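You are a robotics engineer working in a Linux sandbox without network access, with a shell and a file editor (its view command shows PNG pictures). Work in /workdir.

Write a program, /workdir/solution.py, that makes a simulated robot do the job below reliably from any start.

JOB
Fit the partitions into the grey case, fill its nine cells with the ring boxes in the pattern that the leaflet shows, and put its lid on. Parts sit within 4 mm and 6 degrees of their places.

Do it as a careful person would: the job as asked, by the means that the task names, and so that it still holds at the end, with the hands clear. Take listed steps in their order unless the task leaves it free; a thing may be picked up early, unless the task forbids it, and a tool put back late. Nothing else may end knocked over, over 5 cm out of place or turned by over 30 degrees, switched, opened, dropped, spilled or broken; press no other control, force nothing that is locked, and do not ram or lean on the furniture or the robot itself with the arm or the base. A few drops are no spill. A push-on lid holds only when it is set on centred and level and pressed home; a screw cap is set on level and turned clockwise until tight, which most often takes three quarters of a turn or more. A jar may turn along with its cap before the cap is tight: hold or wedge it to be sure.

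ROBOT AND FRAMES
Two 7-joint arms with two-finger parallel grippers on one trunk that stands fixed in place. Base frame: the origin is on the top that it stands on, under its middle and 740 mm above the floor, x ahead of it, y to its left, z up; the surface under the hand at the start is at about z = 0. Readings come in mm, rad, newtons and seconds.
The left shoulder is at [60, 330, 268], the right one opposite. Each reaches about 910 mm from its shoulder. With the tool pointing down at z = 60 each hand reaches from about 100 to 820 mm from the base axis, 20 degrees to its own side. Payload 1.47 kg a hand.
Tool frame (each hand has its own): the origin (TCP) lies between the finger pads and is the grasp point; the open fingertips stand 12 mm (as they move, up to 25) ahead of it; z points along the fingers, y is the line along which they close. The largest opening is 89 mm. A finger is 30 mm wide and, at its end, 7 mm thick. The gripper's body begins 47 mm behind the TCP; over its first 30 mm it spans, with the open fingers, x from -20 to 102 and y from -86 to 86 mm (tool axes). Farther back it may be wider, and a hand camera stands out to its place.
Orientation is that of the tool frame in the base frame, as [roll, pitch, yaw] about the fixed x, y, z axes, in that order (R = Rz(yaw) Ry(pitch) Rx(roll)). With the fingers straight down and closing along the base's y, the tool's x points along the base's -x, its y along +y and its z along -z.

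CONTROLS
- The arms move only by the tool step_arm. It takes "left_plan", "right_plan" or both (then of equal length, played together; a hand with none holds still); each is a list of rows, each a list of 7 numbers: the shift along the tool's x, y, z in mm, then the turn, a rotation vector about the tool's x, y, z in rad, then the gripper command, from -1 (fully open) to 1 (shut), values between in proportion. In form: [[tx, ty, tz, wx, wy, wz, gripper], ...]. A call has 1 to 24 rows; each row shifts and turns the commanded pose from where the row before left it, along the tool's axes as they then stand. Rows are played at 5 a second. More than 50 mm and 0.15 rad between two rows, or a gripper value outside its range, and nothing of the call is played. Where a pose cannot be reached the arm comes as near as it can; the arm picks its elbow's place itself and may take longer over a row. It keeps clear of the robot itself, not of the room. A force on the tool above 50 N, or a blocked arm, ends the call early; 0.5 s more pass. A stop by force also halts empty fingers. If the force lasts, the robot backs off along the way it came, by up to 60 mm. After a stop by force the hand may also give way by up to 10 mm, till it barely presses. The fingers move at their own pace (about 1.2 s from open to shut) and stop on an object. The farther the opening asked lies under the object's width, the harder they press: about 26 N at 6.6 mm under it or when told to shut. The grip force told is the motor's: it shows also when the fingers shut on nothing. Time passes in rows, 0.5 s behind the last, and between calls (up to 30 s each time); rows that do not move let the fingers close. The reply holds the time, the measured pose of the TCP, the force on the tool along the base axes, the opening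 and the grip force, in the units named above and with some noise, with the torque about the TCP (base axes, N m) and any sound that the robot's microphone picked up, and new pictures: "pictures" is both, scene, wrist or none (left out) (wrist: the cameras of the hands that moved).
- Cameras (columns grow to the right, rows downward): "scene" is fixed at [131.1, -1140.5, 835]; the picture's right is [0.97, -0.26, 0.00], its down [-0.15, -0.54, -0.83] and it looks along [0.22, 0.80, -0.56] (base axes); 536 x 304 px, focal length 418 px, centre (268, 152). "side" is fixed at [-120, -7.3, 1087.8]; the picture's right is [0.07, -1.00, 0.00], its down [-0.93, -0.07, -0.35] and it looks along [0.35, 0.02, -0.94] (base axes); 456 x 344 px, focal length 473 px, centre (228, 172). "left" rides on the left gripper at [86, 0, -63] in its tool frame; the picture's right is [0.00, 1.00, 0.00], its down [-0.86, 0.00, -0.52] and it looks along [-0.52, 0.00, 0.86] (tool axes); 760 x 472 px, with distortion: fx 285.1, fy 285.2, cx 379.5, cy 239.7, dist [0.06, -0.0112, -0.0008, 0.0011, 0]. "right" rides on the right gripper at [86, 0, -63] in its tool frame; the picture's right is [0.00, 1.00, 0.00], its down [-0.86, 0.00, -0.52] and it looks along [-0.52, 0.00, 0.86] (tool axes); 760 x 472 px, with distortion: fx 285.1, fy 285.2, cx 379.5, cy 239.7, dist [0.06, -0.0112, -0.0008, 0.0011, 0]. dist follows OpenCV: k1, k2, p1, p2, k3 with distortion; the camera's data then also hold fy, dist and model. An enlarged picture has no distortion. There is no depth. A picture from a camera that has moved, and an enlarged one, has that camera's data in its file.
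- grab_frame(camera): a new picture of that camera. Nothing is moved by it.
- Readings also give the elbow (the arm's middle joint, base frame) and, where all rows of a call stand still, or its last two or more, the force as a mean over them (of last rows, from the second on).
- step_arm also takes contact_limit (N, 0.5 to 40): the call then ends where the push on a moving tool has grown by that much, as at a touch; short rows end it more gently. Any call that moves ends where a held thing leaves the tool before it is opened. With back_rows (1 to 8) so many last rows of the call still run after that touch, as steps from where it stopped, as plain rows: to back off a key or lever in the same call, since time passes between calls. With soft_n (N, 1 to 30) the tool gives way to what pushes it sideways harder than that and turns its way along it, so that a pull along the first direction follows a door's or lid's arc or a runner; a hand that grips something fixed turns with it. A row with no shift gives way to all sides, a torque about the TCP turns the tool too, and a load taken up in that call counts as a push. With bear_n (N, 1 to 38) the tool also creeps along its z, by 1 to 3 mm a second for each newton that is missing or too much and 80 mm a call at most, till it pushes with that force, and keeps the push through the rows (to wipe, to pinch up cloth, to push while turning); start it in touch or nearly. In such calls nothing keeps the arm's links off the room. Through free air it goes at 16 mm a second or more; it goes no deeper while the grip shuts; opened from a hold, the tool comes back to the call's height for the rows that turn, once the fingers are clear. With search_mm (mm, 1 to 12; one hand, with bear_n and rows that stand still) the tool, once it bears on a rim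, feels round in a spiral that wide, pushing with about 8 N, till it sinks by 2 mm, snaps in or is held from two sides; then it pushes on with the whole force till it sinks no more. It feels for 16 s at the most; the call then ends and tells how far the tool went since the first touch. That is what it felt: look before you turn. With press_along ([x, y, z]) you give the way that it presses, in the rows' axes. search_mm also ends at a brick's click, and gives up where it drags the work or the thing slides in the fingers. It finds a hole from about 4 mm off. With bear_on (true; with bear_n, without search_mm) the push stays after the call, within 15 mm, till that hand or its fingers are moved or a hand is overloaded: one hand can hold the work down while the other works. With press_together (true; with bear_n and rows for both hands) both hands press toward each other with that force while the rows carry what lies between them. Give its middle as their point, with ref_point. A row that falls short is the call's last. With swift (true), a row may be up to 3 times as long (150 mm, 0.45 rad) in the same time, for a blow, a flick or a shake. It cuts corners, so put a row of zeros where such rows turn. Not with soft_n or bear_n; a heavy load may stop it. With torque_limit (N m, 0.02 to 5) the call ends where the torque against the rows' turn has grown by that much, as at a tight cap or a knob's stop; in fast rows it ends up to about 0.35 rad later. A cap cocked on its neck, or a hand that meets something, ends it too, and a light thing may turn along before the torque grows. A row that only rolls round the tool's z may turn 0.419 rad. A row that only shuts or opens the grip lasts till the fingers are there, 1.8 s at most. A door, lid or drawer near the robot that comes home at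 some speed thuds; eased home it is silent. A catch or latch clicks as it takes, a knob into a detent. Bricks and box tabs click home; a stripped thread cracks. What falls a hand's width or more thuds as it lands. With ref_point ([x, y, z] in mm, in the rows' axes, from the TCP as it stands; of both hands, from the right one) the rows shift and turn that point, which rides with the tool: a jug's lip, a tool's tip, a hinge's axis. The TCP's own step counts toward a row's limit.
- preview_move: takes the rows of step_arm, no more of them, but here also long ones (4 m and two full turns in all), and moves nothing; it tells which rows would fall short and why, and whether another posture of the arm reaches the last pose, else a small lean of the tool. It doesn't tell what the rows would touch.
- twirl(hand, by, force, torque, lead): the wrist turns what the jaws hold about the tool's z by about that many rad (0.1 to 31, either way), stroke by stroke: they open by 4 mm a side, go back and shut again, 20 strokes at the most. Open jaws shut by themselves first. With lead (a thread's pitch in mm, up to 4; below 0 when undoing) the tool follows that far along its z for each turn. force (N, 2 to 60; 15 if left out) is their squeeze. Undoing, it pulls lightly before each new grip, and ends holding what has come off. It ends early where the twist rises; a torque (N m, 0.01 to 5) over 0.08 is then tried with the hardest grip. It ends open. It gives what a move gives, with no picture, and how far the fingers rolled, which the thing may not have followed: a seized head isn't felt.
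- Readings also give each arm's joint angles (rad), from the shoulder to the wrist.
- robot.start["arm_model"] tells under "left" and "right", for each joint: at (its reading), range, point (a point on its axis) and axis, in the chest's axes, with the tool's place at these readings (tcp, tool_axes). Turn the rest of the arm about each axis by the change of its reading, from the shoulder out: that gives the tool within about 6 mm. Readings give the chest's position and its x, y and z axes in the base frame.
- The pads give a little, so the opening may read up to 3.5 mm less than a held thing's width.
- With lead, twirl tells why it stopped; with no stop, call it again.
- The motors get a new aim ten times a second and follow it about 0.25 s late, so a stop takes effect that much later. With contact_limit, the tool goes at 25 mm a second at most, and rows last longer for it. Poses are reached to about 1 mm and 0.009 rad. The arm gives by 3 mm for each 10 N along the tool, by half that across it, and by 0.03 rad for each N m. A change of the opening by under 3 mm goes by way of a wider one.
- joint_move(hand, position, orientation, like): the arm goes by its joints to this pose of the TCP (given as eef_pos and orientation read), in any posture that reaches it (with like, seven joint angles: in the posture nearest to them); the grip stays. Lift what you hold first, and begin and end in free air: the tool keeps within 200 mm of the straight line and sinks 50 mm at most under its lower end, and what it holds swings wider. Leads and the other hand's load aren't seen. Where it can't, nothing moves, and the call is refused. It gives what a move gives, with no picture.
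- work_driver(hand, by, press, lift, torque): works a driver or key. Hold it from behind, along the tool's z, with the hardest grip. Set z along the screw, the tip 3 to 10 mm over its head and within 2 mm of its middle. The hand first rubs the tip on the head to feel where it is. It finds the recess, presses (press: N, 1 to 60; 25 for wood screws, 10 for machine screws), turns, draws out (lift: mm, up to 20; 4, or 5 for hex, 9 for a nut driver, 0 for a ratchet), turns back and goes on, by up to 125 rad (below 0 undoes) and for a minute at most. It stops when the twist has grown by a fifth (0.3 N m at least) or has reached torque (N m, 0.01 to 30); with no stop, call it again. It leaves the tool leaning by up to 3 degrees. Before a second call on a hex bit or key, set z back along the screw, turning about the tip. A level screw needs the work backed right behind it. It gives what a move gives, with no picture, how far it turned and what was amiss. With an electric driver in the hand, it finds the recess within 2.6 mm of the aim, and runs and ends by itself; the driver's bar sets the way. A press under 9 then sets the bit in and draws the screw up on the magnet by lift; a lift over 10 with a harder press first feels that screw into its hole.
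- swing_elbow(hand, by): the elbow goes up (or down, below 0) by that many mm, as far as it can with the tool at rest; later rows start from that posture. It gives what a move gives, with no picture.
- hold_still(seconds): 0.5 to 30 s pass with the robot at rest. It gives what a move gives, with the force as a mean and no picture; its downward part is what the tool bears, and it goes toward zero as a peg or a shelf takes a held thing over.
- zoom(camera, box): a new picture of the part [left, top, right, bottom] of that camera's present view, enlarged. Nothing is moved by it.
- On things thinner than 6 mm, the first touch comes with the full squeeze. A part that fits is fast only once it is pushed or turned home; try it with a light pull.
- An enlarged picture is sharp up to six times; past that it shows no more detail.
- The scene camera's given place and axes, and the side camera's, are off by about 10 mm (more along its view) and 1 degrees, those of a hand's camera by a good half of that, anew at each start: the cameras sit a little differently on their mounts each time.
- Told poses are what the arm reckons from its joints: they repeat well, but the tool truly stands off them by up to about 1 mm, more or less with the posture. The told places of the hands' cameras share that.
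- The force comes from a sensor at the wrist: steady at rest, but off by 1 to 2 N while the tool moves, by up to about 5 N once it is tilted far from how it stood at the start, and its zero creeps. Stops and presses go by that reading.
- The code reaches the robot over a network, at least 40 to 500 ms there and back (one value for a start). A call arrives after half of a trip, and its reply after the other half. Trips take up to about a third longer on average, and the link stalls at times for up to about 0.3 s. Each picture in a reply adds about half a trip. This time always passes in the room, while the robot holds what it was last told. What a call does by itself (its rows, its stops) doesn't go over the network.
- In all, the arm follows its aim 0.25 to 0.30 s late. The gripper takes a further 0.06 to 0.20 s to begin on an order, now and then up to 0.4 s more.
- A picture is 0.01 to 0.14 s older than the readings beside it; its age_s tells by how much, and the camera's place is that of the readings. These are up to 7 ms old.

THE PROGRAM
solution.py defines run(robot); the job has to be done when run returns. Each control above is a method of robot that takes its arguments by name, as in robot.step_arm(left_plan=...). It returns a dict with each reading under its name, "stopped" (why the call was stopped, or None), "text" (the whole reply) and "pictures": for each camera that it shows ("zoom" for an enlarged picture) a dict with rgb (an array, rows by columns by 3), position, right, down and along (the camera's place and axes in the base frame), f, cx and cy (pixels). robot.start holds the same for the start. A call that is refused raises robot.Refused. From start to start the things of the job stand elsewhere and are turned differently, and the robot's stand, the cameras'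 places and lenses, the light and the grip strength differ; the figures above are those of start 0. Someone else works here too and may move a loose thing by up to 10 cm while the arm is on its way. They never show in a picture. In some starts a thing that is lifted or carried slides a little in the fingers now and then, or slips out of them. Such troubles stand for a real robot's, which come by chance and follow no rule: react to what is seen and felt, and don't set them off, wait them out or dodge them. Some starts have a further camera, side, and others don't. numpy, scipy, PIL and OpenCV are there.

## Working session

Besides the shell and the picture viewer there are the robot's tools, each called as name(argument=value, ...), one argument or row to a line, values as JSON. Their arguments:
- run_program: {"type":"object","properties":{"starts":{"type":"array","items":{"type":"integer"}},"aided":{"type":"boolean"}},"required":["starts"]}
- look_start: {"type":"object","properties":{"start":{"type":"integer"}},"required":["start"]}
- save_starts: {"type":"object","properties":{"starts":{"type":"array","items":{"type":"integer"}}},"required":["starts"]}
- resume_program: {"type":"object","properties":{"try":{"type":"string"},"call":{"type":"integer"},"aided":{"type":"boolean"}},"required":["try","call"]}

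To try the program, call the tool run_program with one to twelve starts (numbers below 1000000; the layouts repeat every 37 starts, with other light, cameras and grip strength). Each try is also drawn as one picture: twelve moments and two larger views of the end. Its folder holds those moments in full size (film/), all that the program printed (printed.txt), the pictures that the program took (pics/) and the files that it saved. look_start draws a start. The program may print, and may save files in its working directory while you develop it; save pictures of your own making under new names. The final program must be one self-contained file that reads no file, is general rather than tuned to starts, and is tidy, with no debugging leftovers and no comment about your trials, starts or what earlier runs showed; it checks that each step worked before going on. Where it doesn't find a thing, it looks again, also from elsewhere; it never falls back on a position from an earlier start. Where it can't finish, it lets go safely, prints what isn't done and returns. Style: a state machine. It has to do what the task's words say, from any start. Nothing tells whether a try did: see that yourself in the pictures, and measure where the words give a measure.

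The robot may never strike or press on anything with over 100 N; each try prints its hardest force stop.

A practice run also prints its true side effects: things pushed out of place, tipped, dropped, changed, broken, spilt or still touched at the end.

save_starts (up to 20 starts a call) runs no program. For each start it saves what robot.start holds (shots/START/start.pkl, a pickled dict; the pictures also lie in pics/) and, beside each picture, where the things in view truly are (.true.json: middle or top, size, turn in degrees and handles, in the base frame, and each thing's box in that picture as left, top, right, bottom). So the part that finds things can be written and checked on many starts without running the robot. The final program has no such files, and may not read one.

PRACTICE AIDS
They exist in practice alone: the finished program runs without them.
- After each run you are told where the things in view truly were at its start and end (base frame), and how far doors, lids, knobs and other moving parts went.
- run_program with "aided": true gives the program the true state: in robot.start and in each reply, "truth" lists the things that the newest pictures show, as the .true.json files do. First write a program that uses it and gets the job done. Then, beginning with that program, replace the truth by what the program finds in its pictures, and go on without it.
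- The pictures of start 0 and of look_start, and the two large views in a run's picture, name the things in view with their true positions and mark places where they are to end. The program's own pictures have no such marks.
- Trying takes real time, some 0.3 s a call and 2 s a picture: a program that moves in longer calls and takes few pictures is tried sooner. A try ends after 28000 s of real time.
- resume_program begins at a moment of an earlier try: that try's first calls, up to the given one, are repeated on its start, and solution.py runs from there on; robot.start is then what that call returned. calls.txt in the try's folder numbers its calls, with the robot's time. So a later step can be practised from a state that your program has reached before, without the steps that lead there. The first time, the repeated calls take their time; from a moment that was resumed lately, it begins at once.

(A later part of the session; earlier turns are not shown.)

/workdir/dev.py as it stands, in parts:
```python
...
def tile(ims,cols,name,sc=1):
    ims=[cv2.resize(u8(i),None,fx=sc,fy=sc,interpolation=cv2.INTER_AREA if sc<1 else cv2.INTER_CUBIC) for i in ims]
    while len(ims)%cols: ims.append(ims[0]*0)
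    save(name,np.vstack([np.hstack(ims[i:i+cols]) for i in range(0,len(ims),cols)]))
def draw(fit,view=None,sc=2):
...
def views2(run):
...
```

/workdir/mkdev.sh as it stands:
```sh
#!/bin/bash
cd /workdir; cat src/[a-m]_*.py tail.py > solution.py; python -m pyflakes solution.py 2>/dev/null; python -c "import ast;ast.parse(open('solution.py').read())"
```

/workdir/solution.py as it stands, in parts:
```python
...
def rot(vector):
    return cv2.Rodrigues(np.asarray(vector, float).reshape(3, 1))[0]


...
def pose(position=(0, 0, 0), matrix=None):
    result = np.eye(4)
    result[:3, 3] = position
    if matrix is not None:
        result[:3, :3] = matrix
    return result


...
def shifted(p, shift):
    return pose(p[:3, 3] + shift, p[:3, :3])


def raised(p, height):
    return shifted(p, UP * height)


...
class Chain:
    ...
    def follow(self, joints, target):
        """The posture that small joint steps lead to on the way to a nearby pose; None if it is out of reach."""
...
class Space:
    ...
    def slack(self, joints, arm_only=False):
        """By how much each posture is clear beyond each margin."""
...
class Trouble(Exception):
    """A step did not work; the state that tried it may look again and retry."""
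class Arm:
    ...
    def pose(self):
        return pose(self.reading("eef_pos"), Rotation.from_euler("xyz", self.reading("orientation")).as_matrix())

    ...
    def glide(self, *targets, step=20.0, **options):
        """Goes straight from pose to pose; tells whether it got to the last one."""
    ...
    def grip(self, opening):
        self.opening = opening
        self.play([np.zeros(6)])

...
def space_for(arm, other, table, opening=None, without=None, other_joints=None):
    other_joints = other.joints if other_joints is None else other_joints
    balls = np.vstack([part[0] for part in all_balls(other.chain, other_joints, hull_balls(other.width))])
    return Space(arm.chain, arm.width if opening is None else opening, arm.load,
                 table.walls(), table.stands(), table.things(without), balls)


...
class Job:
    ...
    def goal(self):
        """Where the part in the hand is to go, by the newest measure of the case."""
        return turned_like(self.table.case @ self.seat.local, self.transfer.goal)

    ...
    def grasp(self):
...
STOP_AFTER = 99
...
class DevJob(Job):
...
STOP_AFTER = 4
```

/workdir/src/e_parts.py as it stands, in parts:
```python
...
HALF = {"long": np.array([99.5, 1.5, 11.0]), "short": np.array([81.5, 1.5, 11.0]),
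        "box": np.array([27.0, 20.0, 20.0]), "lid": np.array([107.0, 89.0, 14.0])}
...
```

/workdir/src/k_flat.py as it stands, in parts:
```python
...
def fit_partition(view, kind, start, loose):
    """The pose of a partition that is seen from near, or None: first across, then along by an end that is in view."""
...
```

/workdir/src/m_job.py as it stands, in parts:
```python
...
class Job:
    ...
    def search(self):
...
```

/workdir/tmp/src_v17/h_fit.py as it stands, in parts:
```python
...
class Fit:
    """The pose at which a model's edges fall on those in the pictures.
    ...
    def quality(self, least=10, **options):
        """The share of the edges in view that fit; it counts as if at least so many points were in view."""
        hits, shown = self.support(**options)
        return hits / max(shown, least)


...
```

View /workdir/runs/031_start198/film.png

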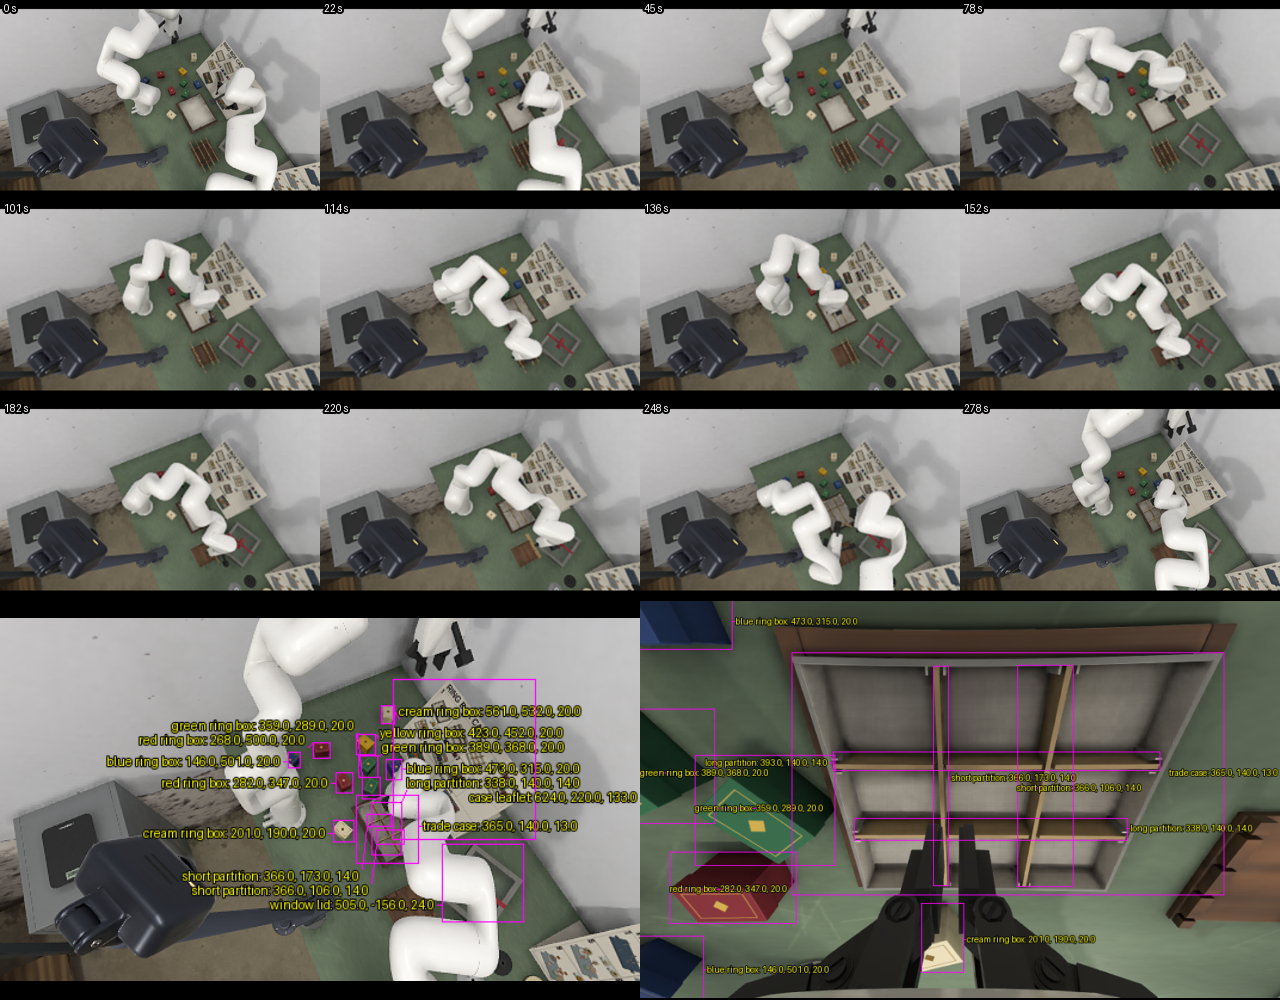

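```bash
cd /workdir && cat > stage.py <<'E'


# ---- practice scenes: let each part of the chosen kinds fall once
def staged_carry(self, plain=DevJob.carry):
    arm, part = self.arm, self.transfer.part
    if not hasattr(self, "dice"):
        self.dice, self.staged = np.random.default_rng(int(self.robot.start["pictures"]["left"]["rgb"].sum()) + SEED), []
    if part.kind not in STAGE_KINDS or self.seat in self.staged or self.transfer.onward:
        return plain(self)
    self.staged.append(self.seat)
    d = self.dice
    toward = (self.transfer.goal[:3, 3] - arm.aim[:3, 3]) * (1, 1, 0)
    shift = toward / max(1, np.linalg.norm(toward)) * d.uniform(0, REACH) + d.normal(0, 10, 3) * (1, 1, 0)
    turn = (d.uniform(-0.08, 0.08), 0, d.uniform(-0.25, 0.25))
    if part.kind == "box":
        turn = (d.choice((0, 0.8, -0.8)), 0, 0)
        turn = turn if turn[0] else (0, d.choice((0.9, -0.9)), 0)
        shift[2] = 15
    target = shifted(arm.aim @ pose(matrix=rot(turn)), shift)
    joints = arm.chain.follow(arm.joints, target)
    if joints is None or space_for(arm, self.arms[1], self.table, without=part).slack(joints[None])[0, [0, 2, 4, 5, 6]].min() < -8:
        print("    STAGE skipped")
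        return plain(self)
    arm.glide(target, step=15, contact_limit=6)
    arm.grip(self.transfer.grasp.width + 25)
    self.robot.hold_still(seconds=1.0)
    arm.glide(raised(arm.aim, 20))
    arm.grip(0)
    print("    STAGED fall of", part, shift, np.degrees(turn))
    raise Trouble("staged")


DevJob.carry = staged_carry
E
cat > mkstage.sh <<'E'
#!/bin/bash
# mkstage.sh KINDS STOP REACH SEED
cd /workdir; ./mkdev.sh; cat stage.py >> solution.py; echo "STAGE_KINDS, STOP_AFTER, REACH, SEED = $1, $2, $3, $4" >> solution.py
E
chmod +x mkstage.sh; ./mkstage.sh '("long","short")' 4 60 0
```

```text
(no output)
```

run_program(
  starts=[0,6,20,16],
  aided=true,
)

```text
start 0: the program ran to its end; ended at 406 s after 189 calls; force stops 0; side effects: none; picture: runs/032_start0/film.png
truly, at the start (base frame, mm): long partition middle [229.0, -265.0, 17.0], turned -90.0 degrees; short partition middle [297.0, -265.0, 17.0], turned -90.0 degrees; long partition middle [263.0, -265.0, 17.0], turned -90.0 degrees; short partition middle [331.0, -265.0, 17.0], turned -90.0 degrees; red ring box middle [192.0, 100.0, 20.0], turned 158.0 degrees; green ring box middle [206.0, 307.0, 20.0], turned 88.0 degrees; blue ring box middle [192.0, 10.0, 20.0], turned 109.0 degrees; cream ring box middle [381.0, 315.0, 20.0], turned -24.0 degrees; yellow ring box middle [405.0, 183.0, 20.0], turned -91.0 degrees; cream ring box middle [503.0, 338.0, 20.0], turned -121.0 degrees; blue ring box middle [161.0, 209.0, 20.0], turned -24.0 degrees; green ring box middle [187.0, -70.0, 20.0], turned -120.0 degrees; red ring box middle [335.0, 399.0, 20.0], turned -38.0 degrees; window lid middle [498.0, -299.0, 24.0], turned 5.0 degrees; trade case middle [365.0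, -10.0, 13.0], turned -90.0 degrees; case leaflet middle [578.0, 47.0, 133.0], turned -89.0 degrees
truly, at the end (base frame, mm): long partition middle [338.0, -11.0, 14.0], turned -90.0 degrees; short partition middle [366.0, 23.0, 14.0], turned 0.0 degrees; long partition middle [394.0, -11.0, 14.0], turned -90.0 degrees; short partition middle [366.0, -45.0, 14.0], turned 0.0 degrees; red ring box middle [192.0, 100.0, 20.0], turned 158.0 degrees; green ring box middle [206.0, 307.0, 20.0], turned 88.0 degrees; blue ring box middle [192.0, 10.0, 20.0], turned 109.0 degrees; cream ring box middle [381.0, 315.0, 20.0], turned -24.0 degrees; yellow ring box middle [405.0, 183.0, 20.0], turned -91.0 degrees; cream ring box middle [503.0, 338.0, 20.0], turned -121.0 degrees; blue ring box middle [161.0, 209.0, 20.0], turned -24.0 degrees; green ring box middle [187.0, -70.0, 20.0], turned -120.0 degrees; red ring box middle [335.0, 399.0, 20.0], turned -38.0 degrees; window lid middle [498.0, -299.0, 24.0], turned 5.0 degrees; trade case middle [366.0, -10.0, 13.0], turned -90.0 degrees; case leaflet middle [578.0, 47.0, 133.0], turned -89.0 degrees
staged_carry: staged
staged_carry: staged
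staged_carry: staged
staged_carry: staged
examine: no way was found for the left arm
Not done: blue ring box at (56, 68) in the case; green ring box at (56, 0) in the case; red ring box at (56, -68) in the case; cream ring box at (0, 6
END t 406 calls 189 pics 51 cpu 78

start 6: the program ran to its end; ended at 421 s after 201 calls; force stops 0; side effects: none; picture: runs/032_start6/film.png
truly, at the start (base frame, mm): long partition middle [229.0, -115.0, 17.0], turned -90.0 degrees; short partition middle [297.0, -115.0, 17.0], turned -90.0 degrees; long partition middle [263.0, -115.0, 17.0], turned -90.0 degrees; short partition middle [331.0, -115.0, 17.0], turned -90.0 degrees; red ring box middle [237.0, 380.0, 20.0], turned -170.0 degrees; green ring box middle [502.0, 512.0, 20.0], turned -138.0 degrees; blue ring box middle [262.0, 459.0, 20.0], turned -109.0 degrees; cream ring box middle [133.0, 464.0, 20.0], turned 158.0 degrees; yellow ring box middle [465.0, 313.0, 20.0], turned 107.0 degrees; cream ring box middle [446.0, 427.0, 20.0], turned -137.0 degrees; blue ring box middle [134.0, 82.0, 20.0], turned 121.0 degrees; green ring box middle [132.0, 164.0, 20.0], turned 14.0 degrees; red ring box middle [192.0, 243.0, 20.0], turned 75.0 degrees; window lid middle [546.0, -168.0, 24.0], turned 116.0 degrees; trade case middle [365.0, 140.0, 13.0], turned -90.0 degrees; case leaflet middle [624.0, 220.0, 133.0], turned -90.0 degrees
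truly, at the end (base frame, mm): long partition middle [393.0, 141.0, 14.0], turned -90.0 degrees; short partition middle [365.0, 107.0, 14.0], turned -180.0 degrees; long partition middle [337.0, 141.0, 14.0], turned -90.0 degrees; short partition middle [365.0, 175.0, 14.0], turned 0.0 degrees; red ring box middle [237.0, 380.0, 20.0], turned -170.0 degrees; green ring box middle [502.0, 512.0, 20.0], turned -138.0 degrees; blue ring box middle [262.0, 459.0, 20.0], turned -109.0 degrees; cream ring box middle [133.0, 464.0, 20.0], turned 158.0 degrees; yellow ring box middle [465.0, 313.0, 20.0], turned 107.0 degrees; cream ring box middle [446.0, 427.0, 20.0], turned -137.0 degrees; blue ring box middle [134.0, 82.0, 20.0], turned 121.0 degrees; green ring box middle [132.0, 164.0, 20.0], turned 14.0 degrees; red ring box middle [192.0, 243.0, 20.0], turned 75.0 degrees; window lid middle [546.0, -168.0, 24.0], turned 116.0 degrees; trade case middle [365.0, 141.0, 13.0], turned -90.0 degrees; case leaflet middle [624.0, 220.0, 133.0], turned -90.0 degrees
staged_carry: staged
staged_carry: staged
reach: the long partition is no longer between the fingers
staged_carry: staged
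approach: the short partition is not where it was
staged_carry: staged
Not done: blue ring box at (56, 68) in the case; green ring box at (56, 0) in the case; red ring box at (56, -68) in the case; cream ring box at (0, 6
END t 421 calls 201 pics 59 cpu 82

start 20: the program ran to its end; ended at 429 s after 367 calls; force stops 0; side effects: none; picture: runs/032_start20/film.png
truly, at the start (base frame, mm): long partition middle [179.0, 135.0, 17.0], turned -90.0 degrees; short partition middle [247.0, 135.0, 17.0], turned -90.0 degrees; long partition middle [213.0, 135.0, 17.0], turned -90.0 degrees; short partition middle [281.0, 135.0, 17.0], turned -90.0 degrees; red ring box middle [17.0, 454.0, 20.0], turned -81.0 degrees; green ring box middle [430.0, 774.0, 20.0], turned -115.0 degrees; blue ring box middle [218.0, 570.0, 20.0], turned 73.0 degrees; cream ring box middle [399.0, 693.0, 20.0], turned -61.0 degrees; yellow ring box middle [367.0, 600.0, 20.0], turned -72.0 degrees; cream ring box middle [148.0, 792.0, 20.0], turned 178.0 degrees; blue ring box middle [111.0, 466.0, 20.0], turned -121.0 degrees; green ring box middle [210.0, 691.0, 20.0], turned -165.0 degrees; red ring box middle [18.0, 602.0, 20.0], turned 38.0 degrees; window lid middle [455.0, 69.0, 24.0], turned -153.0 degrees; keeper disc middle [395.0, -115.0, 8.0], turned -90.0 degrees; small tape reel middle [440.0, -205.0, 10.0], turned -90.0 degrees
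truly, at the end (base frame, mm): long partition middle [288.0, 389.0, 14.0], turned 90.0 degrees; short partition middle [247.0, 135.0, 17.0], turned -90.0 degrees; long partition middle [344.0, 389.0, 14.0], turned 90.0 degrees; short partition middle [327.0, 1.0, 30.0], turned -140.0 degrees; red ring box middle [17.0, 454.0, 20.0], turned -81.0 degrees; green ring box middle [430.0, 774.0, 20.0], turned -115.0 degrees; cream ring box middle [399.0, 693.0, 20.0], turned -61.0 degrees; yellow ring box middle [367.0, 600.0, 20.0], turned -72.0 degrees; cream ring box middle [148.0, 792.0, 20.0], turned 178.0 degrees; blue ring box middle [111.0, 466.0, 20.0], turned -121.0 degrees; green ring box middle [210.0, 691.0, 20.0], turned -165.0 degrees; red ring box middle [18.0, 602.0, 20.0], turned 38.0 degrees; window lid middle [455.0, 69.0, 24.0], turned -153.0 degrees; reel platter middle [290.0, -115.0, 12.0], turned -90.0 degrees; keeper disc middle [395.0, -115.0, 8.0], turned -90.0 degrees; brake washer middle [205.0, -140.0, 4.0], turned -90.0 degrees
m
recover: no way was found for the left arm
recover: no way was found for the left arm
recover: no way was found for the left arm
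recover: no way was found for the left arm
recover: no way was found for the left arm
recover: no way was found for the left arm
recover: no way was found for the left arm
recover: no way was found for the left arm
finish: no way was found for the left arm
finish: no way was found for the left arm
finish: no way was found for the left arm
finish: no way was found for the left arm
Not done: short partition at (0, 34) in the case; short partition at (0, -34) in the case; blue ring box at (56, 68) in the case; green ring box at (5
END t 428 calls 367 pics 37 cpu 90

start 16: the program ran to its end; ended at 578 s after 282 calls; force stops 0; side effects: none; picture: runs/032_start16/film.png
truly, at the start (base frame, mm): long partition middle [179.0, -365.0, 17.0], turned -90.0 degrees; short partition middle [247.0, -365.0, 17.0], turned -90.0 degrees; long partition middle [213.0, -365.0, 17.0], turned -90.0 degrees; short partition middle [281.0, -365.0, 17.0], turned -90.0 degrees; red ring box middle [118.0, 99.0, 20.0], turned -8.0 degrees; green ring box middle [437.0, 303.0, 20.0], turned 65.0 degrees; blue ring box middle [238.0, 343.0, 20.0], turned -35.0 degrees; cream ring box middle [212.0, 47.0, 20.0], turned 4.0 degrees; yellow ring box middle [39.0, 195.0, 20.0], turned 1.0 degrees; cream ring box middle [406.0, 207.0, 20.0], turned 15.0 degrees; blue ring box middle [142.0, -84.0, 20.0], turned 87.0 degrees; green ring box middle [345.0, 80.0, 20.0], turned -13.0 degrees; red ring box middle [425.0, 64.0, 20.0], turned 14.0 degrees; window lid middle [496.0, -436.0, 24.0], turned 173.0 degrees; case leaflet middle [580.0, -26.0, 133.0], turned -90.0 degrees; trade case middle [315.0, -110.0, 13.0], turned -90.0 degrees
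truly, at the end (base frame, mm): long partition middle [286.0, -111.0, 14.0], turned 90.0 degrees; short partition middle [315.0, -77.0, 14.0], turned 180.0 degrees; long partition middle [342.0, -111.0, 14.0], turned -90.0 degrees; short partition middle [314.0, -144.0, 14.0], turned 180.0 degrees; red ring box middle [118.0, 99.0, 20.0], turned -8.0 degrees; green ring box middle [437.0, 303.0, 20.0], turned 65.0 degrees; blue ring box middle [238.0, 343.0, 20.0], turned -35.0 degrees; cream ring box middle [212.0, 47.0, 20.0], turned 4.0 degrees; yellow ring box middle [39.0, 195.0, 20.0], turned 1.0 degrees; cream ring box middle [406.0, 207.0, 20.0], turned 15.0 degrees; blue ring box middle [142.0, -84.0, 20.0], turned 87.0 degrees; green ring box middle [345.0, 80.0, 20.0], turned -13.0 degrees; red ring box middle [425.0, 64.0, 20.0], turned 14.0 degrees; window lid middle [496.0, -436.0, 24.0], turned 173.0 degrees; trade case middle [315.0, -110.0, 13.0], turned -90.0 degrees; case leaflet middle [580.0, -26.0, 133.0], turned -90.0 degrees
staged_carry: staged
reach: the long partition is no longer between the fingers
reach: the long partition is no longer between the fingers
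staged_carry: staged
reach: the long partition is no longer between the fingers
verify: the long partition does not sit right
grasp: the long partition is not between the fingers
staged_carry: staged
try_again: the short partition does not go into its place
staged_carry: staged
approach: the short partition is not where it was
Not done: blue ring box at (56, 68) in the case; green ring box at (56, 0) in the case; red ring box at (56, -68) in the case; cream ring box at (0, 6
END t 577 calls 282 pics 79 cpu 104
```

```bash
cd /workdir && cat > rep2.sh <<'E'
#!/bin/bash
for d in "$@"; do echo "== $d"; grep -nE "^[a-zA-Z_]|REFUSED|CLOSE|NOTE|left the tool|NONE|blocked|in_place False|try_again|last part|sighting|STAGE|onward|hand_over|pinch_up|lowered|held:" $d/log.txt | cut -c1-230 | awk '{k=$0; sub(/^[0-9]+: */,"",k); sub(/^#[0-9]+/,"",k); if (c[k]++<2) print}'; done
E
chmod +x rep2.sh; ./rep2.sh runs/032_start0 runs/032_start6 runs/032_start20
```

```text
== runs/032_start0
75:    STAGED fall of long partition [16.7 18.4  0. ] [4.3 0.  8.5]
76:staged_carry: staged
86:    sighting [ 283.2 -238.3    0. ] yaw 87.0 tilt 0.0
96:    last part long partition [ 277.7 -245.5   18.4] yaw 85.4 tilt 95.5 err [-0.3 -0.5  1.4] yaw 0.4 [([229.0, -265.0, 17.0], 0), ([278.0, -245.0, 17.0], 90)]
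100:       onward right meeting [330.   0. 170.] yaw 139.9 tilt 0.0 grasp [-20.    0.   21.7] tilt 0
101:[105s #41] pinch_up
104:[134s #49] hand_over
109:    held: [393.  -10.6  46.7] yaw 89.8 tilt 0.2 err [ 0.  -0.6 -0.3] yaw -0.2 vs expected [1.  0.5 0. ] yaw -0.1 tilt 0.0
113:    lowered: gap -1.0 F [-0.1  0.2  0.1] T [ 0. -2. -1.]
129:    STAGED fall of long partition [18.8 44.2  0. ] [-1.2  0.   3. ]
130:staged_carry: staged
138:    sighting [ 240.2 -223.6    0. ] yaw 87.0 tilt 0.0
149:    last part long partition [ 248.6 -222.    26.7] yaw 86.7 tilt 1.8 err [-0.4 -0.   0.7] yaw -0.3 [([249.0, -222.0, 26.0], 0), ([394.0, -11.0, 14.0], 0)]
164:    held: [337.9 -10.9  46. ] yaw 89.6 tilt 0.3 err [-0.1 -0.9  1. ] yaw -0.4 vs expected [ 0.8  0.3 -0. ] yaw -0.2 tilt 0.0
168:    lowered: gap 0.7 F [-0.1 -0.3  0.7] T [21.  0. -3.]
184:    STAGED fall of short partition [-15.5   4.6   0. ] [ 1.7  0.  -1.4]
193:    sighting [ 293.1 -258.7    0. ] yaw 93.0 tilt 0.0
204:    last part short partition [ 283.8 -260.6   26.7] yaw 91.1 tilt 3.3 err [-0.2 -0.6  0.7] yaw 0.1 [([284.0, -260.0, 26.0], 0), ([331.0, -265.0, 17.0], 0)]
219:    held: [366.1  22.4  46.4] yaw 179.7 tilt 0.1 err [ 1.1 -0.6  0.4] yaw -0.3 vs expected [0.2 0.3 0. ] yaw -0.1 tilt 0.0
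223:    lowered: gap 0.6 F [-0.5  0.2  0.4] T [-1. -3.  0.]
239:    STAGED fall of short partition [-0.3 -2.5  0. ] [ 3.4  0.  12. ]
247:    sighting [ 343.4 -267.     0. ] yaw 75.0 tilt 0.0
249:    #161 REFUSED joint_move left [ 222.5 -313.2  233.6] it found no way there; nothing moved
250:    #162 REFUSED joint_move left [ 222.5 -313.2  233.6] it found no way there; nothing moved
253:    last part short partition [365.9  23.   14.3] yaw 180.0 tilt 0.7 err [-0.1  0.   0.3] yaw -0.0 [([366.0, 23.0, 14.0], 0), ([333.0, -267.0, 26.0], 0)]
254:examine: no way was found for the left arm
263:    sighting [ 335.1 -263.8    0. ] yaw 78.0 tilt 0.0
271:    last part short partition [ 332.6 -267.5   27.2] yaw 77.3 tilt 0.4 err [-0.4 -0.5  1.2] yaw 0.3 [([366.0, 23.0, 14.0], 0), ([333.0, -267.0, 26.0], 0)]
286:    held: [365.8 -46.   46.2] yaw 179.8 tilt 0.1 err [ 0.8 -1.   1.2] yaw -0.2 vs expected [0.5 0.6 0. ] yaw 0.1 tilt 0.0
290:    lowered: gap 1.2 F [-0.6  0.3  0.9] T [ 0. -6.  0.]
297:Not done: blue ring box at (56, 68) in the case; green ring box at (56, 0) in the case; red ring box at (56, -68) in the case; cream ring box at (0, 68) in the case; yellow ring box at (0, 0) in the case; cream ring box at (0,
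298:END t 406 calls 189 pics 51 cpu 78 
== runs/032_start6
5:    #2 CLOSE joint_move right wall 256 leaflet 325 deviation 61 q [ 0.8  -0.01  0.12  1.96  0.01  1.19 -2.22]
77:    STAGED fall of long partition [18.7 14.6  0. ] [-3.1  0.  -9.2]
78:staged_carry: staged
88:    sighting [237.5 -99.4   0. ] yaw 96.0 tilt 0.0
98:    last part long partition [ 232.8 -103.7   18.5] yaw 97.0 tilt 95.8 err [-0.2 -0.7  1.5] yaw -1.0 [([233.0, -103.0, 17.0], 90), ([263.0, -115.0, 17.0], 0)]
102:       onward right meeting [330.   0. 170.] yaw 139.9 tilt 0.0 grasp [-20.    0.   21.7] tilt 0
103:[107s #41] pinch_up
106:[134s #49] hand_over
111:    held: [394.5 139.1  45.5] yaw 89.6 tilt 0.1 err [ 0.5 -0.9 -1.5] yaw -0.4 vs expected [0. 0. 0.] yaw -0.2 tilt 0.0
115:    lowered: gap -1.1 F [-0.4 -0.3  1.2] T [-5.  1.  0.]
131:    STAGED fall of long partition [26.6 37.1  0. ] [1.1 0.  4.9]
132:staged_carry: staged
138:    sighting [294.4 -65.9   0. ] yaw 84.0 tilt 0.0
149:    last part long partition [286.3 -77.3  27.3] yaw 84.5 tilt 3.8 err [-0.7 -0.3  1.3] yaw -0.5 [([393.0, 141.0, 14.0], 0), ([287.0, -77.0, 26.0], 0)]
159:    measure long partition: None NONE
160:reach: the long partition is no longer between the fingers
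175:    held: [337.6 142.4  46.3] yaw 89.5 tilt 0.2 err [-0.4  3.4  1.3] yaw -0.5 vs expected [ 1.9  0.2 -0. ] yaw -0.5 tilt 0.0
179:    lowered: gap 1.2 F [-0.8 -0.3  0.5] T [ 9. -7. -7.]
195:    STAGED fall of short partition [11.1 68.4 -0. ] [-1.1  0.   5.2]
202:    sighting [319.1 -40.5   0. ] yaw 87.0 tilt 0.0
212:    last part short partition [307.2 -46.1  27.8] yaw 84.2 tilt 4.5 err [-0.8 -0.1  1.8] yaw 0.2 [([308.0, -46.0, 26.0], 2), ([331.0, -115.0, 17.0], 0)]
218:    measure short partition: None NONE
220:approach: the short partition is not where it was
226:    sighting [322.5 -42.2   0. ] yaw 84.0 tilt 0.0
236:    last part short partition [307.2 -46.3  27.1] yaw 84.3 tilt 4.6 err [-0.8 -0.3  1.1] yaw 0.3 [([308.0, -46.0, 26.0], 2), ([331.0, -115.0, 17.0], 0)]
251:    held: [366.3 175.7  46.2] yaw -0.3 tilt 0.4 err [1.3 0.7 2.2] yaw -0.3 vs expected [ 0.8 -0.3  0. ] yaw -0.4 tilt 0.0
255:    lowered: gap 2.0 F [-0.9 -0.6  1.4] T [ 0. -7. -3.]
271:    STAGED fall of short partition [13.9 11.5 -0. ] [-3.7  0.  12.2]
281:    sighting [318.9 -32.3   0. ] yaw 72.0 tilt 0.0
291:    last part short partition [319.8 -35.6  30.9] yaw 72.5 tilt 6.7 err [-0.2 -0.6  0.9] yaw -0.5 [([320.0, -35.0, 30.0], 6), ([365.0, 175.0, 14.0], 0)]
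306:    held: [366.9 107.7  46.1] yaw -0.1 tilt 0.4 err [1.9 0.7 1.1] yaw -0.1 vs expected [-0.1 -0.2  0. ] yaw -0.2 tilt 0.0
310:    lowered: gap 1.4 F [-1.3 -0.8  1. ] T [ -1. -16.  -9.]
317:Not done: blue ring box at (56, 68) in the case; green ring box at (56, 0) in the case; red ring box at (56, -68) in the case; cream ring box at (0, 68) in the case; yellow ring box at (0, 0) in the case; cream ring box at (0,
318:END t 421 calls 201 pics 59 cpu 82 
== runs/032_start20
59:    STAGED fall of long partition [29.2 12.9  0. ] [-0.6  0.   0.8]
60:staged_carry: staged
67:    sighting [233.8 147.5   0. ] yaw 93.0 tilt 0.0
78:    last part long partition [227.8 148.1  17.7] yaw 92.9 tilt 92.8 err [-0.2  0.1  0.7] yaw -0.1 [([179.0, 135.0, 17.0], 0), ([228.0, 148.0, 17.0], 90)]
82:       onward left meeting [330.   0. 170.] yaw -139.9 tilt 0.0 grasp [-20.    0.   21.7] tilt 0
83:[107s #43] pinch_up
86:[141s #52] hand_over
88:    #60 CLOSE joint_move right wall 218 leaflet 324 deviation 23 q [ 1.97  0.85 -0.77  1.67 -0.16  2.44 -2.12]
89:    #61 CLOSE joint_move right wall 182 leaflet 651 deviation 87 q [ 2.2  -1.14 -0.5   2.77  0.8   2.28 -0.98]
93:    held: [343.3 390.6  45.9] yaw -90.8 tilt 0.2 err [ 0.3  0.6 -0.1] yaw -0.8 vs expected [-0.3 -0.2  0. ] yaw -0.5 tilt 0.0
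97:    lowered: gap 0.0 F [ 0.  -0.6  0.8] T [5. 5. 1.]
113:    STAGED fall of long partition [10.5 18.1  0. ] [4.5 0.  8.4]
114:staged_carry: staged
121:    sighting [207.1 149.8   0. ] yaw 81.0 tilt 0.0
132:    last part long partition [194.5 152.2  27.7] yaw 81.4 tilt 2.7 err [-0.5  0.2  1.7] yaw -0.6 [([195.0, 152.0, 26.0], 0), ([344.0, 390.0, 14.0], 0)]
147:    held: [287.2 390.8  45.7] yaw -90.8 tilt 0.3 err [0.2 0.8 1.7] yaw -0.8 vs expected [ 0.3 -0.4  0. ] yaw -0.7 tilt 0.0
151:    lowered: gap 12.0 F [ 0.3 -0.2 -0.2] T [0. 4. 1.]
154:    lowered: gap 4.8 F [-0.8 -0.1 -0.4] T [ 0. -3. -1.]
157:    lowered: gap 2.3 F [-1.8  0.  -0.2] T [ -4.   3. -11.]
173:    STAGED fall of short partition [22.7 27.3 -0. ] [-3.4  0.   5. ]
181:    sighting [312.6 160.    0. ] yaw 84.0 tilt 0.0
191:    last part short partition [313.2 161.7   1.7] yaw 84.9 tilt 83.0 err [ 0.2 -0.3 -0.3] yaw -0.1 [([247.0, 135.0, 17.0], 0), ([313.0, 162.0, 2.0], 90)]
195:       onward left meeting [330.   0. 170.] yaw 40.1 tilt 0.0 grasp [-3.   0.  21.7] tilt 0
196:[286s #138] pinch_up
200:[319s #147] hand_over
202:    #154 NOTE ['right hand out of reach, approached as far as the arm can: row 4 (row 4: the arm would meet the other arm; short by 6.0 mm and 0.0 rad)']
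204:hand_over: no way was found for the right arm
206:    #156 REFUSED joint_move left [319.3 423.5  87.7] it found no way there; nothing moved
207:    #158 REFUSED joint_move left [319.3 423.5 217.7] it found no way there; nothing moved
208:    #159 REFUSED joint_move left [319.3 423.5 307.6] it found no way there; nothing moved
209:    #160 REFUSED joint_move left [319.3 423.5 307.6] it found no way there; nothing moved
210:recover: no way was found for the left arm
212:    #162 REFUSED joint_move left [319.3 423.5  87.7] it found no way there; nothing moved
213:    #164 REFUSED joint_move left [319.3 423.5 217.7] it found no way there; nothing moved
216:recover: no way was found for the left arm
218:    #168 REFUSED joint_move left [465.9 209.  309.2] it found no way there; nothing moved
224:    #174 REFUSED joint_move left [481.  198.9 334.8] it found no way there; nothing moved
230:    #179 REFUSED joint_move left [483.6 196.4 340. ] it found no way there; nothing moved
236:    #184 REFUSED joint_move left [488.4 192.5 347. ] it found no way there; nothing moved
242:    #189 REFUSED joint_move left [491.6 189.7 352.1] it found no way there; nothing moved
243:    #190 REFUSED joint_move left [435.7 209.6 439.2] it found no way there; nothing moved
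248:    #193 NOTE ['left hand out of reach, approached as far as the arm can: row 1 (row 1: the arm would meet the other arm; short by 4.0 mm and 0.0 rad)']
249:    #194 REFUSED joint_move left [493.  189.  353.9] it found no way there; nothing moved
250:    #195 REFUSED joint_move left [436.7 209.2 441.2] it found no way there; nothing moved
255:    #198 NOTE ['left hand out of reach, approached as far as the arm can: row 1 (row 1: the arm would meet the other arm; short by 5.0 mm and 0.0 rad)']
256:    #199 REFUSED joint_move left [492.8 189.1 353.9] it found no way there; nothing moved
257:    #200 REFUSED joint_move left [436.5 209.3 441.1] it found no way there; nothing moved
262:    #203 NOTE ['left hand out of reach, approached as far as the arm can: row 1 (row 1: the arm would meet the other arm; short by 5.0 mm and 0.0 rad)']
263:    #204 REFUSED joint_move left [492.8 189.1 353.9] it found no way there; nothing moved
264:    #205 REFUSED joint_move left [436.5 209.3 441.1] it found no way there; nothing moved
456:finish: no way was found for the left arm
463:finish: no way was found for the left arm
465:    #353 NOTE ['left hand out of reach, approached as far as the arm can: row 3 (row 3: the arm would meet the other arm; short by 4.0 mm and 0.0 rad)']
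466:    lowered: gap 43.1 F [-0.2  0.1  0.2] T [-3. -5.  0.]
467:    #357 REFUSED joint_move left [455.1 117.6 492.2] it found no way there; nothing moved
468:    #359 REFUSED joint_move left [484.  352.9 559.1] it found no way there; nothing moved
469:    #361 REFUSED joint_move left [484.1 352.9 499.1] it found no way there; nothing moved
470:    #363 REFUSED joint_move left [484.1 352.9 499.1] it found no way there; nothing moved
475:    #366 REFUSED joint_move left [484.1 352.8 524.1] it found no way there; nothing moved
478:Not done: short partition at (0, 34) in the case; short partition at (0, -34) in the case; blue ring box at (56, 68) in the case; green ring box at (56, 0) in the case; red ring box at (56, -68) in the case; cream ring box at 
479:END t 428 calls 367 pics 37 cpu 90 
```

```bash
cd /workdir && ./rep2.sh runs/032_start16
```

```text
== runs/032_start16
73:    STAGED fall of long partition [ 1.7 20.8  0. ] [ 2.4  0.  -3.1]
74:staged_carry: staged
81:    sighting [ 206.8 -354.7    0. ] yaw 93.0 tilt 0.0
91:    last part long partition [ 214.3 -344.1   21. ] yaw 92.5 tilt 5.1 err [-0.7 -1.1  1. ] yaw 0.5 [([179.0, -365.0, 17.0], 0), ([215.0, -343.0, 20.0], 5)]
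106:    held: [ 340.2 -110.6   46.1] yaw 90.0 tilt 0.2 err [-1.8 -1.6  0.1] yaw 0.0 vs expected [-0.2 -0.6  0. ] yaw -0.0 tilt 0.0
110:    lowered: gap 0.3 F [1.1 0.1 1.3] T [0. 5. 0.]
125:reach: the long partition is no longer between the fingers
136:reach: the long partition is no longer between the fingers
148:    STAGED fall of long partition [ 8. 11. -0.] [-0.6  0.  -4.3]
149:staged_carry: staged
156:    sighting [ 179.7 -355.6    0. ] yaw 93.0 tilt 0.0
166:    last part long partition [ 185.4 -355.8   26.5] yaw 94.3 tilt 0.1 err [-0.6 -1.8  0.5] yaw 0.3 [([186.0, -354.0, 26.0], 0), ([342.0, -110.0, 14.0], 0)]
192:    held: [ 285.3 -112.4   46. ] yaw -90.4 tilt 0.2 err [0.3 2.6 1. ] yaw -0.4 vs expected [ 0. -1. -0.] yaw -0.2 tilt 0.0
196:    lowered: gap 8.7 F [-0.4 -0.4  0.8] T [ 3. -4.  1.]
198:    lowered: gap 8.7 F [-0.5 -0.5  1.4] T [ 2. -2.  1.]
200:    lowered: gap 8.2 F [-0.2 -0.2  0.3] T [-7.  0.  0.]
205:    in_place False: [ 0.3 -0.3 12.2] yaw -0.0 tilt 6.6
206:verify: the long partition does not sit right
209:    in_place False: [ 0.3 -0.3 12.2] yaw -0.0 tilt 6.6
217:    #134 stopped step_arm: stopped in row 5 (right hand): the held thing left the tool; the commanded pose is now the measured one pos [285.9 -89.7  80.5] F [ 0.1 -0.3 -0.3] w 0.0
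218:grasp: the long partition is not between the fingers
230:    sighting [ 295.  -123.5    0. ] yaw 93.0 tilt 0.0
241:    last part long partition [ 285.9 -113.5   26.6] yaw 89.8 tilt 6.2 err [-0.1 -1.5  0.6] yaw -0.2 [([286.0, -112.0, 26.0], 7), ([342.0, -110.0, 14.0], 0)]
244:    in_place False: [-1.6  0.8 12.6] yaw -0.2 tilt 6.2
255:    held: [ 286.  -111.6   45.9] yaw 89.9 tilt 0.2 err [-0.   0.4  0.9] yaw -0.1 vs expected [1.5 0.9 0. ] yaw -0.0 tilt 0.0
259:    lowered: gap 0.9 F [-0.6  0.4  0.4] T [ 3. -7.  0.]
275:    STAGED fall of short partition [-1.5 69.6 -0. ] [-1.   0.  13.1]
284:    sighting [ 286.4 -283.     0. ] yaw 78.0 tilt 0.0
295:    last part short partition [ 279.5 -296.3   27.3] yaw 76.7 tilt 1.7 err [-0.5 -1.3  1.3] yaw -0.3 [([247.0, -365.0, 17.0], 0), ([280.0, -295.0, 26.0], 2)]
310:    held: [314.4 -77.6  46.1] yaw -180.0 tilt 0.2 err [ 0.4 -0.6  2.1] yaw 0.0 vs expected [-0.5 -0.7  0. ] yaw 0.0 tilt 0.0
314:    lowered: gap 20.5 F [-0.1 -0.2 -0.2] T [ 7. -1.  4.]
315:[418s #197] try_again
318:    held: [312.5 -78.1  46.5] yaw 180.0 tilt 0.4 err [ 0.5 -0.1  1.5] yaw -0.0 vs expected [0.3 0.1 0. ] yaw 0.1 tilt 0.0
322:    lowered: gap 23.0 F [ 0.5 -0.6  0.5] T [9. 7. 2.]
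323:[423s #201] try_again
326:    held: [312.5 -78.   44.8] yaw -179.7 tilt 0.3 err [-0.5 -1.   1.8] yaw 0.3 vs expected [0.2 0.  0. ] yaw 0.0 tilt 0.0
330:    lowered: gap 18.6 F [ 0.4 -0.5  0.9] T [6. 8. 3.]
331:[429s #205] try_again
332:try_again: the short partition does not go into its place
335:    lowered: gap 0.5 F [ 0.2 -0.7  0.7] T [4. 2. 2.]
346:    STAGED fall of short partition [17.6 48.7  0. ] [-4.5  0.  -0.5]
356:    sighting [ 309.4 -206.4    0. ] yaw 75.0 tilt 0.0
366:    last part short partition [ 297.8 -218.7   37.5] yaw 76.9 tilt 6.0 err [ 4.8 26.3  3.5] yaw -0.1 [([247.0, -365.0, 17.0], 0), ([293.0, -245.0, 34.0], 6)]
372:    measure short partition: None NONE
374:approach: the short partition is not where it was
383:    sighting [ 302.  -250.3    0. ] yaw 72.0 tilt 0.0
393:    last part short partition [ 291.2 -246.4   34.7] yaw 77.0 tilt 6.3 err [-1.8 -1.4  0.7] yaw 0.0 [([247.0, -365.0, 17.0], 0), ([293.0, -245.0, 34.0], 6)]
408:    held: [ 315.3 -145.3   45.6] yaw 0.5 tilt 0.1 err [-2.7 -0.3  0.6] yaw 0.5 vs expected [-0.4 -0.5  0. ] yaw 0.2 tilt 0.0
412:    lowered: gap 0.8 F [-0.1 -0.4  0.4] T [ 2. -1.  2.]
431:    held: [313.  -76.9  46.1] yaw 179.8 tilt 0.1 err [ 0.  -0.9  0.1] yaw -0.2 vs expected [-1.6 -0.6  0. ] yaw 0.0 tilt 0.0
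435:    lowered: gap 19.8 F [-0.3  0.8  0.9] T [ 0. -1.  8.]
436:[566s #274] try_again
439:    held: [313.8 -78.3  46.6] yaw 179.5 tilt 0.7 err [-0.2 -0.3 -0.4] yaw 0.5 vs expected [ 0.1  0.1 -0. ] yaw 0.1 tilt 0.0
443:    lowered: gap -0.6 F [-0.2  1.7  1.5] T [ 2.  4. 13.]
450:Not done: blue ring box at (56, 68) in the case; green ring box at (56, 0) in the case; red ring box at (56, -68) in the case; cream ring box at (0, 68) in the case; yellow ring box at (0, 0) in the case; cream ring box at (0,
451:END t 577 calls 282 pics 79 cpu 104 
```

```bash
cd /workdir && sed -n 192,206p runs/032_start20/log.txt | cut -c1-250; ls runs/032_start20/film; sed -n 116,137p runs/032_start16/log.txt | cut -c1-200; sed -n 308,336p runs/032_start16/log.txt | cut -c1-250
```

```text
    cpu 5.1
[286s #138] choose
    -> short partition at (0, 34) in the case: right cost 8.3 from [313.2 161.7   1.7] yaw 84.9 tilt 83.0 grasp [67.4 24.4  3. ] w 22.0 open 32.0 tilt 83
       onward left meeting [330.   0. 170.] yaw 40.1 tilt 0.0 grasp [-3.   0.  21.7] tilt 0
[286s #138] pinch_up
    #144 stopped step_arm: stopped in row 18 (right hand): the force on the tool changed by as much as was asked; the commanded pose now lies on the row's line, as far along as the tool got pos [319.  229.1  24.6] F [-0.4 -0.4  0.8] w 31.5
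[312s #144] grasp
[316s #146] carry
[319s #147] hand_over
    pic 36 call 150 tool [327.7  -2.4 318.7]
    #154 NOTE ['right hand out of reach, approached as far as the arm can: row 4 (row 4: the arm would meet the other arm; short by 6.0 mm and 0.0 rad)']
    cpu 9.0
hand_over: no way was found for the right arm
[331s #154] recover
    #156 REFUSED joint_move left [319.3 423.5  87.7] it found no way there; nothing moved
00_0s.png
01_33s.png
02_71s.png
03_94s.png
04_120s.png
05_141s.png
06_173s.png
07_207s.png
08_246s.png
09_316s.png
10_378s.png
11_429s.png
[161s #62] choose
    -> long partition at (-28, 0) in the case: right cost 7.4 from [ 178.2 -365.3   17. ] yaw -89.9 tilt 0.0 grasp [27.1 -0.  25.8] w 3 open 14.0 tilt 36
[161s #62] approach
    pic 19 call 68 tool [ 176.7 -393.7  117.3]
    measure long partition: [ 179.  -367.8   17. ] yaw -90.0 tilt 0.0 err [-0.  -2.8  0. ] yaw 0.0
    saw 0, known 12
[172s #68] reach
    pic 20 call 70 tool [ 177.8 -396.    42.4]
    measure long partition: [ 178.9 -362.3   17. ] yaw -90.1 tilt 0.0 err [-0.1  2.7  0. ] yaw -0.1
reach: the long partition is no longer between the fingers
[176s #70] recover
[178s #71] choose
    -> long partition at (-28, 0) in the case: right cost 6.4 from [ 179.  -367.8   17. ] yaw -90.0 tilt 0.0 grasp [27.1 -0.  25.8] w 3 open 14.0 tilt 36
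[178s #71] approach
    pic 21 call 74 tool [ 177.9 -396.4  118. ]
    measure long partition: [ 179.  -367.5   17. ] yaw -89.9 tilt 0.0 err [-0.  -2.5  0. ] yaw 0.1
    saw 0, known 12
[180s #74] reach
    pic 22 call 76 tool [ 177.8 -395.4   42.5]
    measure long partition: [ 178.8 -359.8   17. ] yaw -90.0 tilt 0.0 err [-0.2  5.2  0. ] yaw 0.0
reach: the long partition is no longer between the fingers
[184s #76] recover
[413s #194] line_up
    pic 54 call 196 tool [316.8 -78.3  69. ]
    held: [314.4 -77.6  46.1] yaw -180.0 tilt 0.2 err [ 0.4 -0.6  2.1] yaw 0.0 vs expected [-0.5 -0.7  0. ] yaw 0.0 tilt 0.0
    case ok True moved [-0.5  0.2] -0.08 err [-1.  -1.1] 0.01
[415s #196] set_partition
    #197 stopped step_arm: stopped in row 11 (left hand): the force on the tool changed by as much as was asked; the commanded pose now lies on the row's line, as far along as the tool got pos [317.7 -77.9  57.3] F [-0.1 -0.2 -0.2] w 2.9
    lowered: gap 20.5 F [-0.1 -0.2 -0.2] T [ 7. -1.  4.]
[418s #197] try_again
[419s #198] line_up
    pic 55 call 200 tool [315.2 -78.6  69.4]
    held: [312.5 -78.1  46.5] yaw 180.0 tilt 0.4 err [ 0.5 -0.1  1.5] yaw -0.0 vs expected [0.3 0.1 0. ] yaw 0.1 tilt 0.0
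    case ok True moved [0.3 0.1] 0.01 err [-0.6 -1. ] 0.02
[420s #200] set_partition
    #201 stopped step_arm: stopped in row 10 (left hand): the force on the tool changed by as much as was asked; the commanded pose now lies on the row's line, as far along as the tool got pos [316.4 -77.6  60. ] F [ 0.5 -0.6  0.5] w 2.9
    lowered: gap 23.0 F [ 0.5 -0.6  0.5] T [9. 7. 2.]
[423s #201] try_again
[424s #202] line_up
    pic 56 call 204 tool [315.4 -78.7  67.7]
    held: [312.5 -78.   44.8] yaw -179.7 tilt 0.3 err [-0.5 -1.   1.8] yaw 0.3 vs expected [0.2 0.  0. ] yaw 0.0 tilt 0.0
    case ok True moved [-0.2  0.2] 0.12 err [ 0.1 -0.8] 0.14
[426s #204] set_partition
    #205 stopped step_arm: stopped in row 12 (left hand): the force on the tool changed by as much as was asked; the commanded pose now lies on the row's line, as far along as the tool got pos [317.5 -77.3  55.5] F [ 0.4 -0.5  0.9] w 3.1
    lowered: gap 18.6 F [ 0.4 -0.5  0.9] T [6. 8. 3.]
[429s #205] try_again
try_again: the short partition does not go into its place
[429s #205] recover
    #208 stopped step_arm: stopped in row 21 (left hand): the force on the tool changed by as much as was asked; the commanded pose now lies on the row's line, as far along as the tool got pos [ 277.2 -298.1   50.8] F [ 0.2 -0.7  0.7] w 3.1
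    lowered: gap 0.5 F [ 0.2 -0.7  0.7] T [4. 2. 2.]
[441s #210] choose
```

View /workdir/runs/032_start20/film.png

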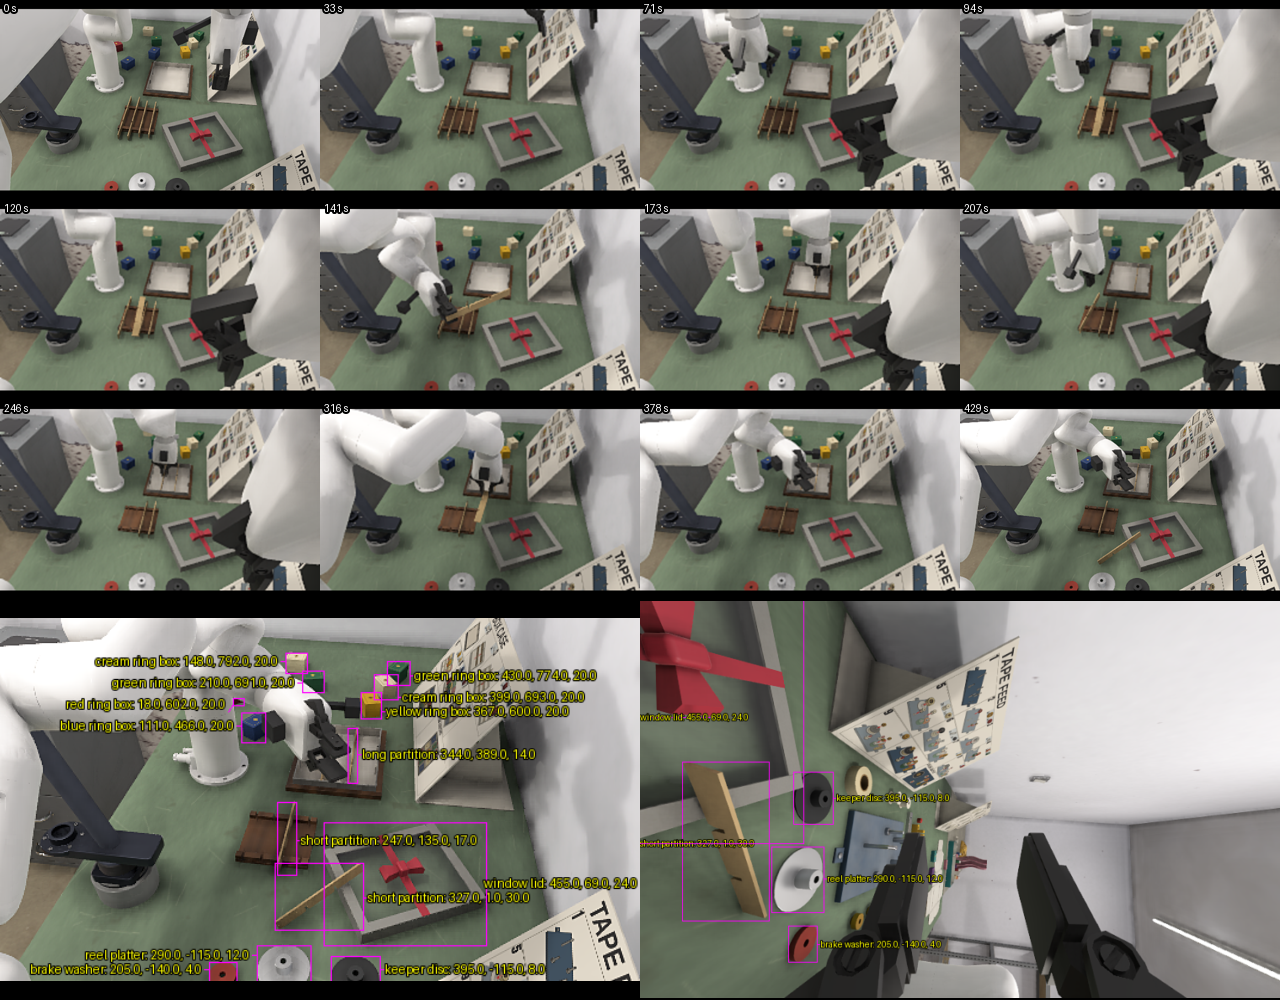

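```bash
cd /workdir && grep -n -B3 "NONE" runs/032_start6/log.txt | grep pic; cat > t_m.py <<'E'
from dev import *
ims=[]
for a in sys.argv[1:]:
    run,idx=a.split(':'); L=views2(run)
    for i in map(int,idx.split(',')):
        r=L[i]; v=r['view'](); kind,_,exp=r['part']
        p=fit_partition(v,kind,exp,(4,3,0,0,0,0.02))
        fit=Fit([v],functools.partial(outline,HALF[kind],any_card),exp if p is None else p,(0,3,0,0,0,0.02),(22,10,5) if p is None else ()); fit.search(3)
        print(run,i,p is not None,fit.quality(20,within=2))
        sc=2; im=draw(fit,sc=sc); ims.append(im[:,290*sc:470*sc])
tile(ims,len(ims),'h.png')
E
python t_m.py 032_start16:19,20,22 032_start6:$(grep -B1 "NONE" runs/032_start6/log.txt | grep -oP "pic \K\d+" | tr '\n' ',' | sed 's/,$//')
```

```text
158-    pic 26 call 94 tool [294.2 -18.   53.8]
217-    pic 38 call 137 tool [309.5 -41.7 124.4]
032_start16 19 True 0.9722222222222222
032_start16 20 True 0.8554216867469879
032_start16 22 True 0.8674698795180723
032_start6 26 False 0.6304347826086957
032_start6 38 False 0.5131578947368421
```

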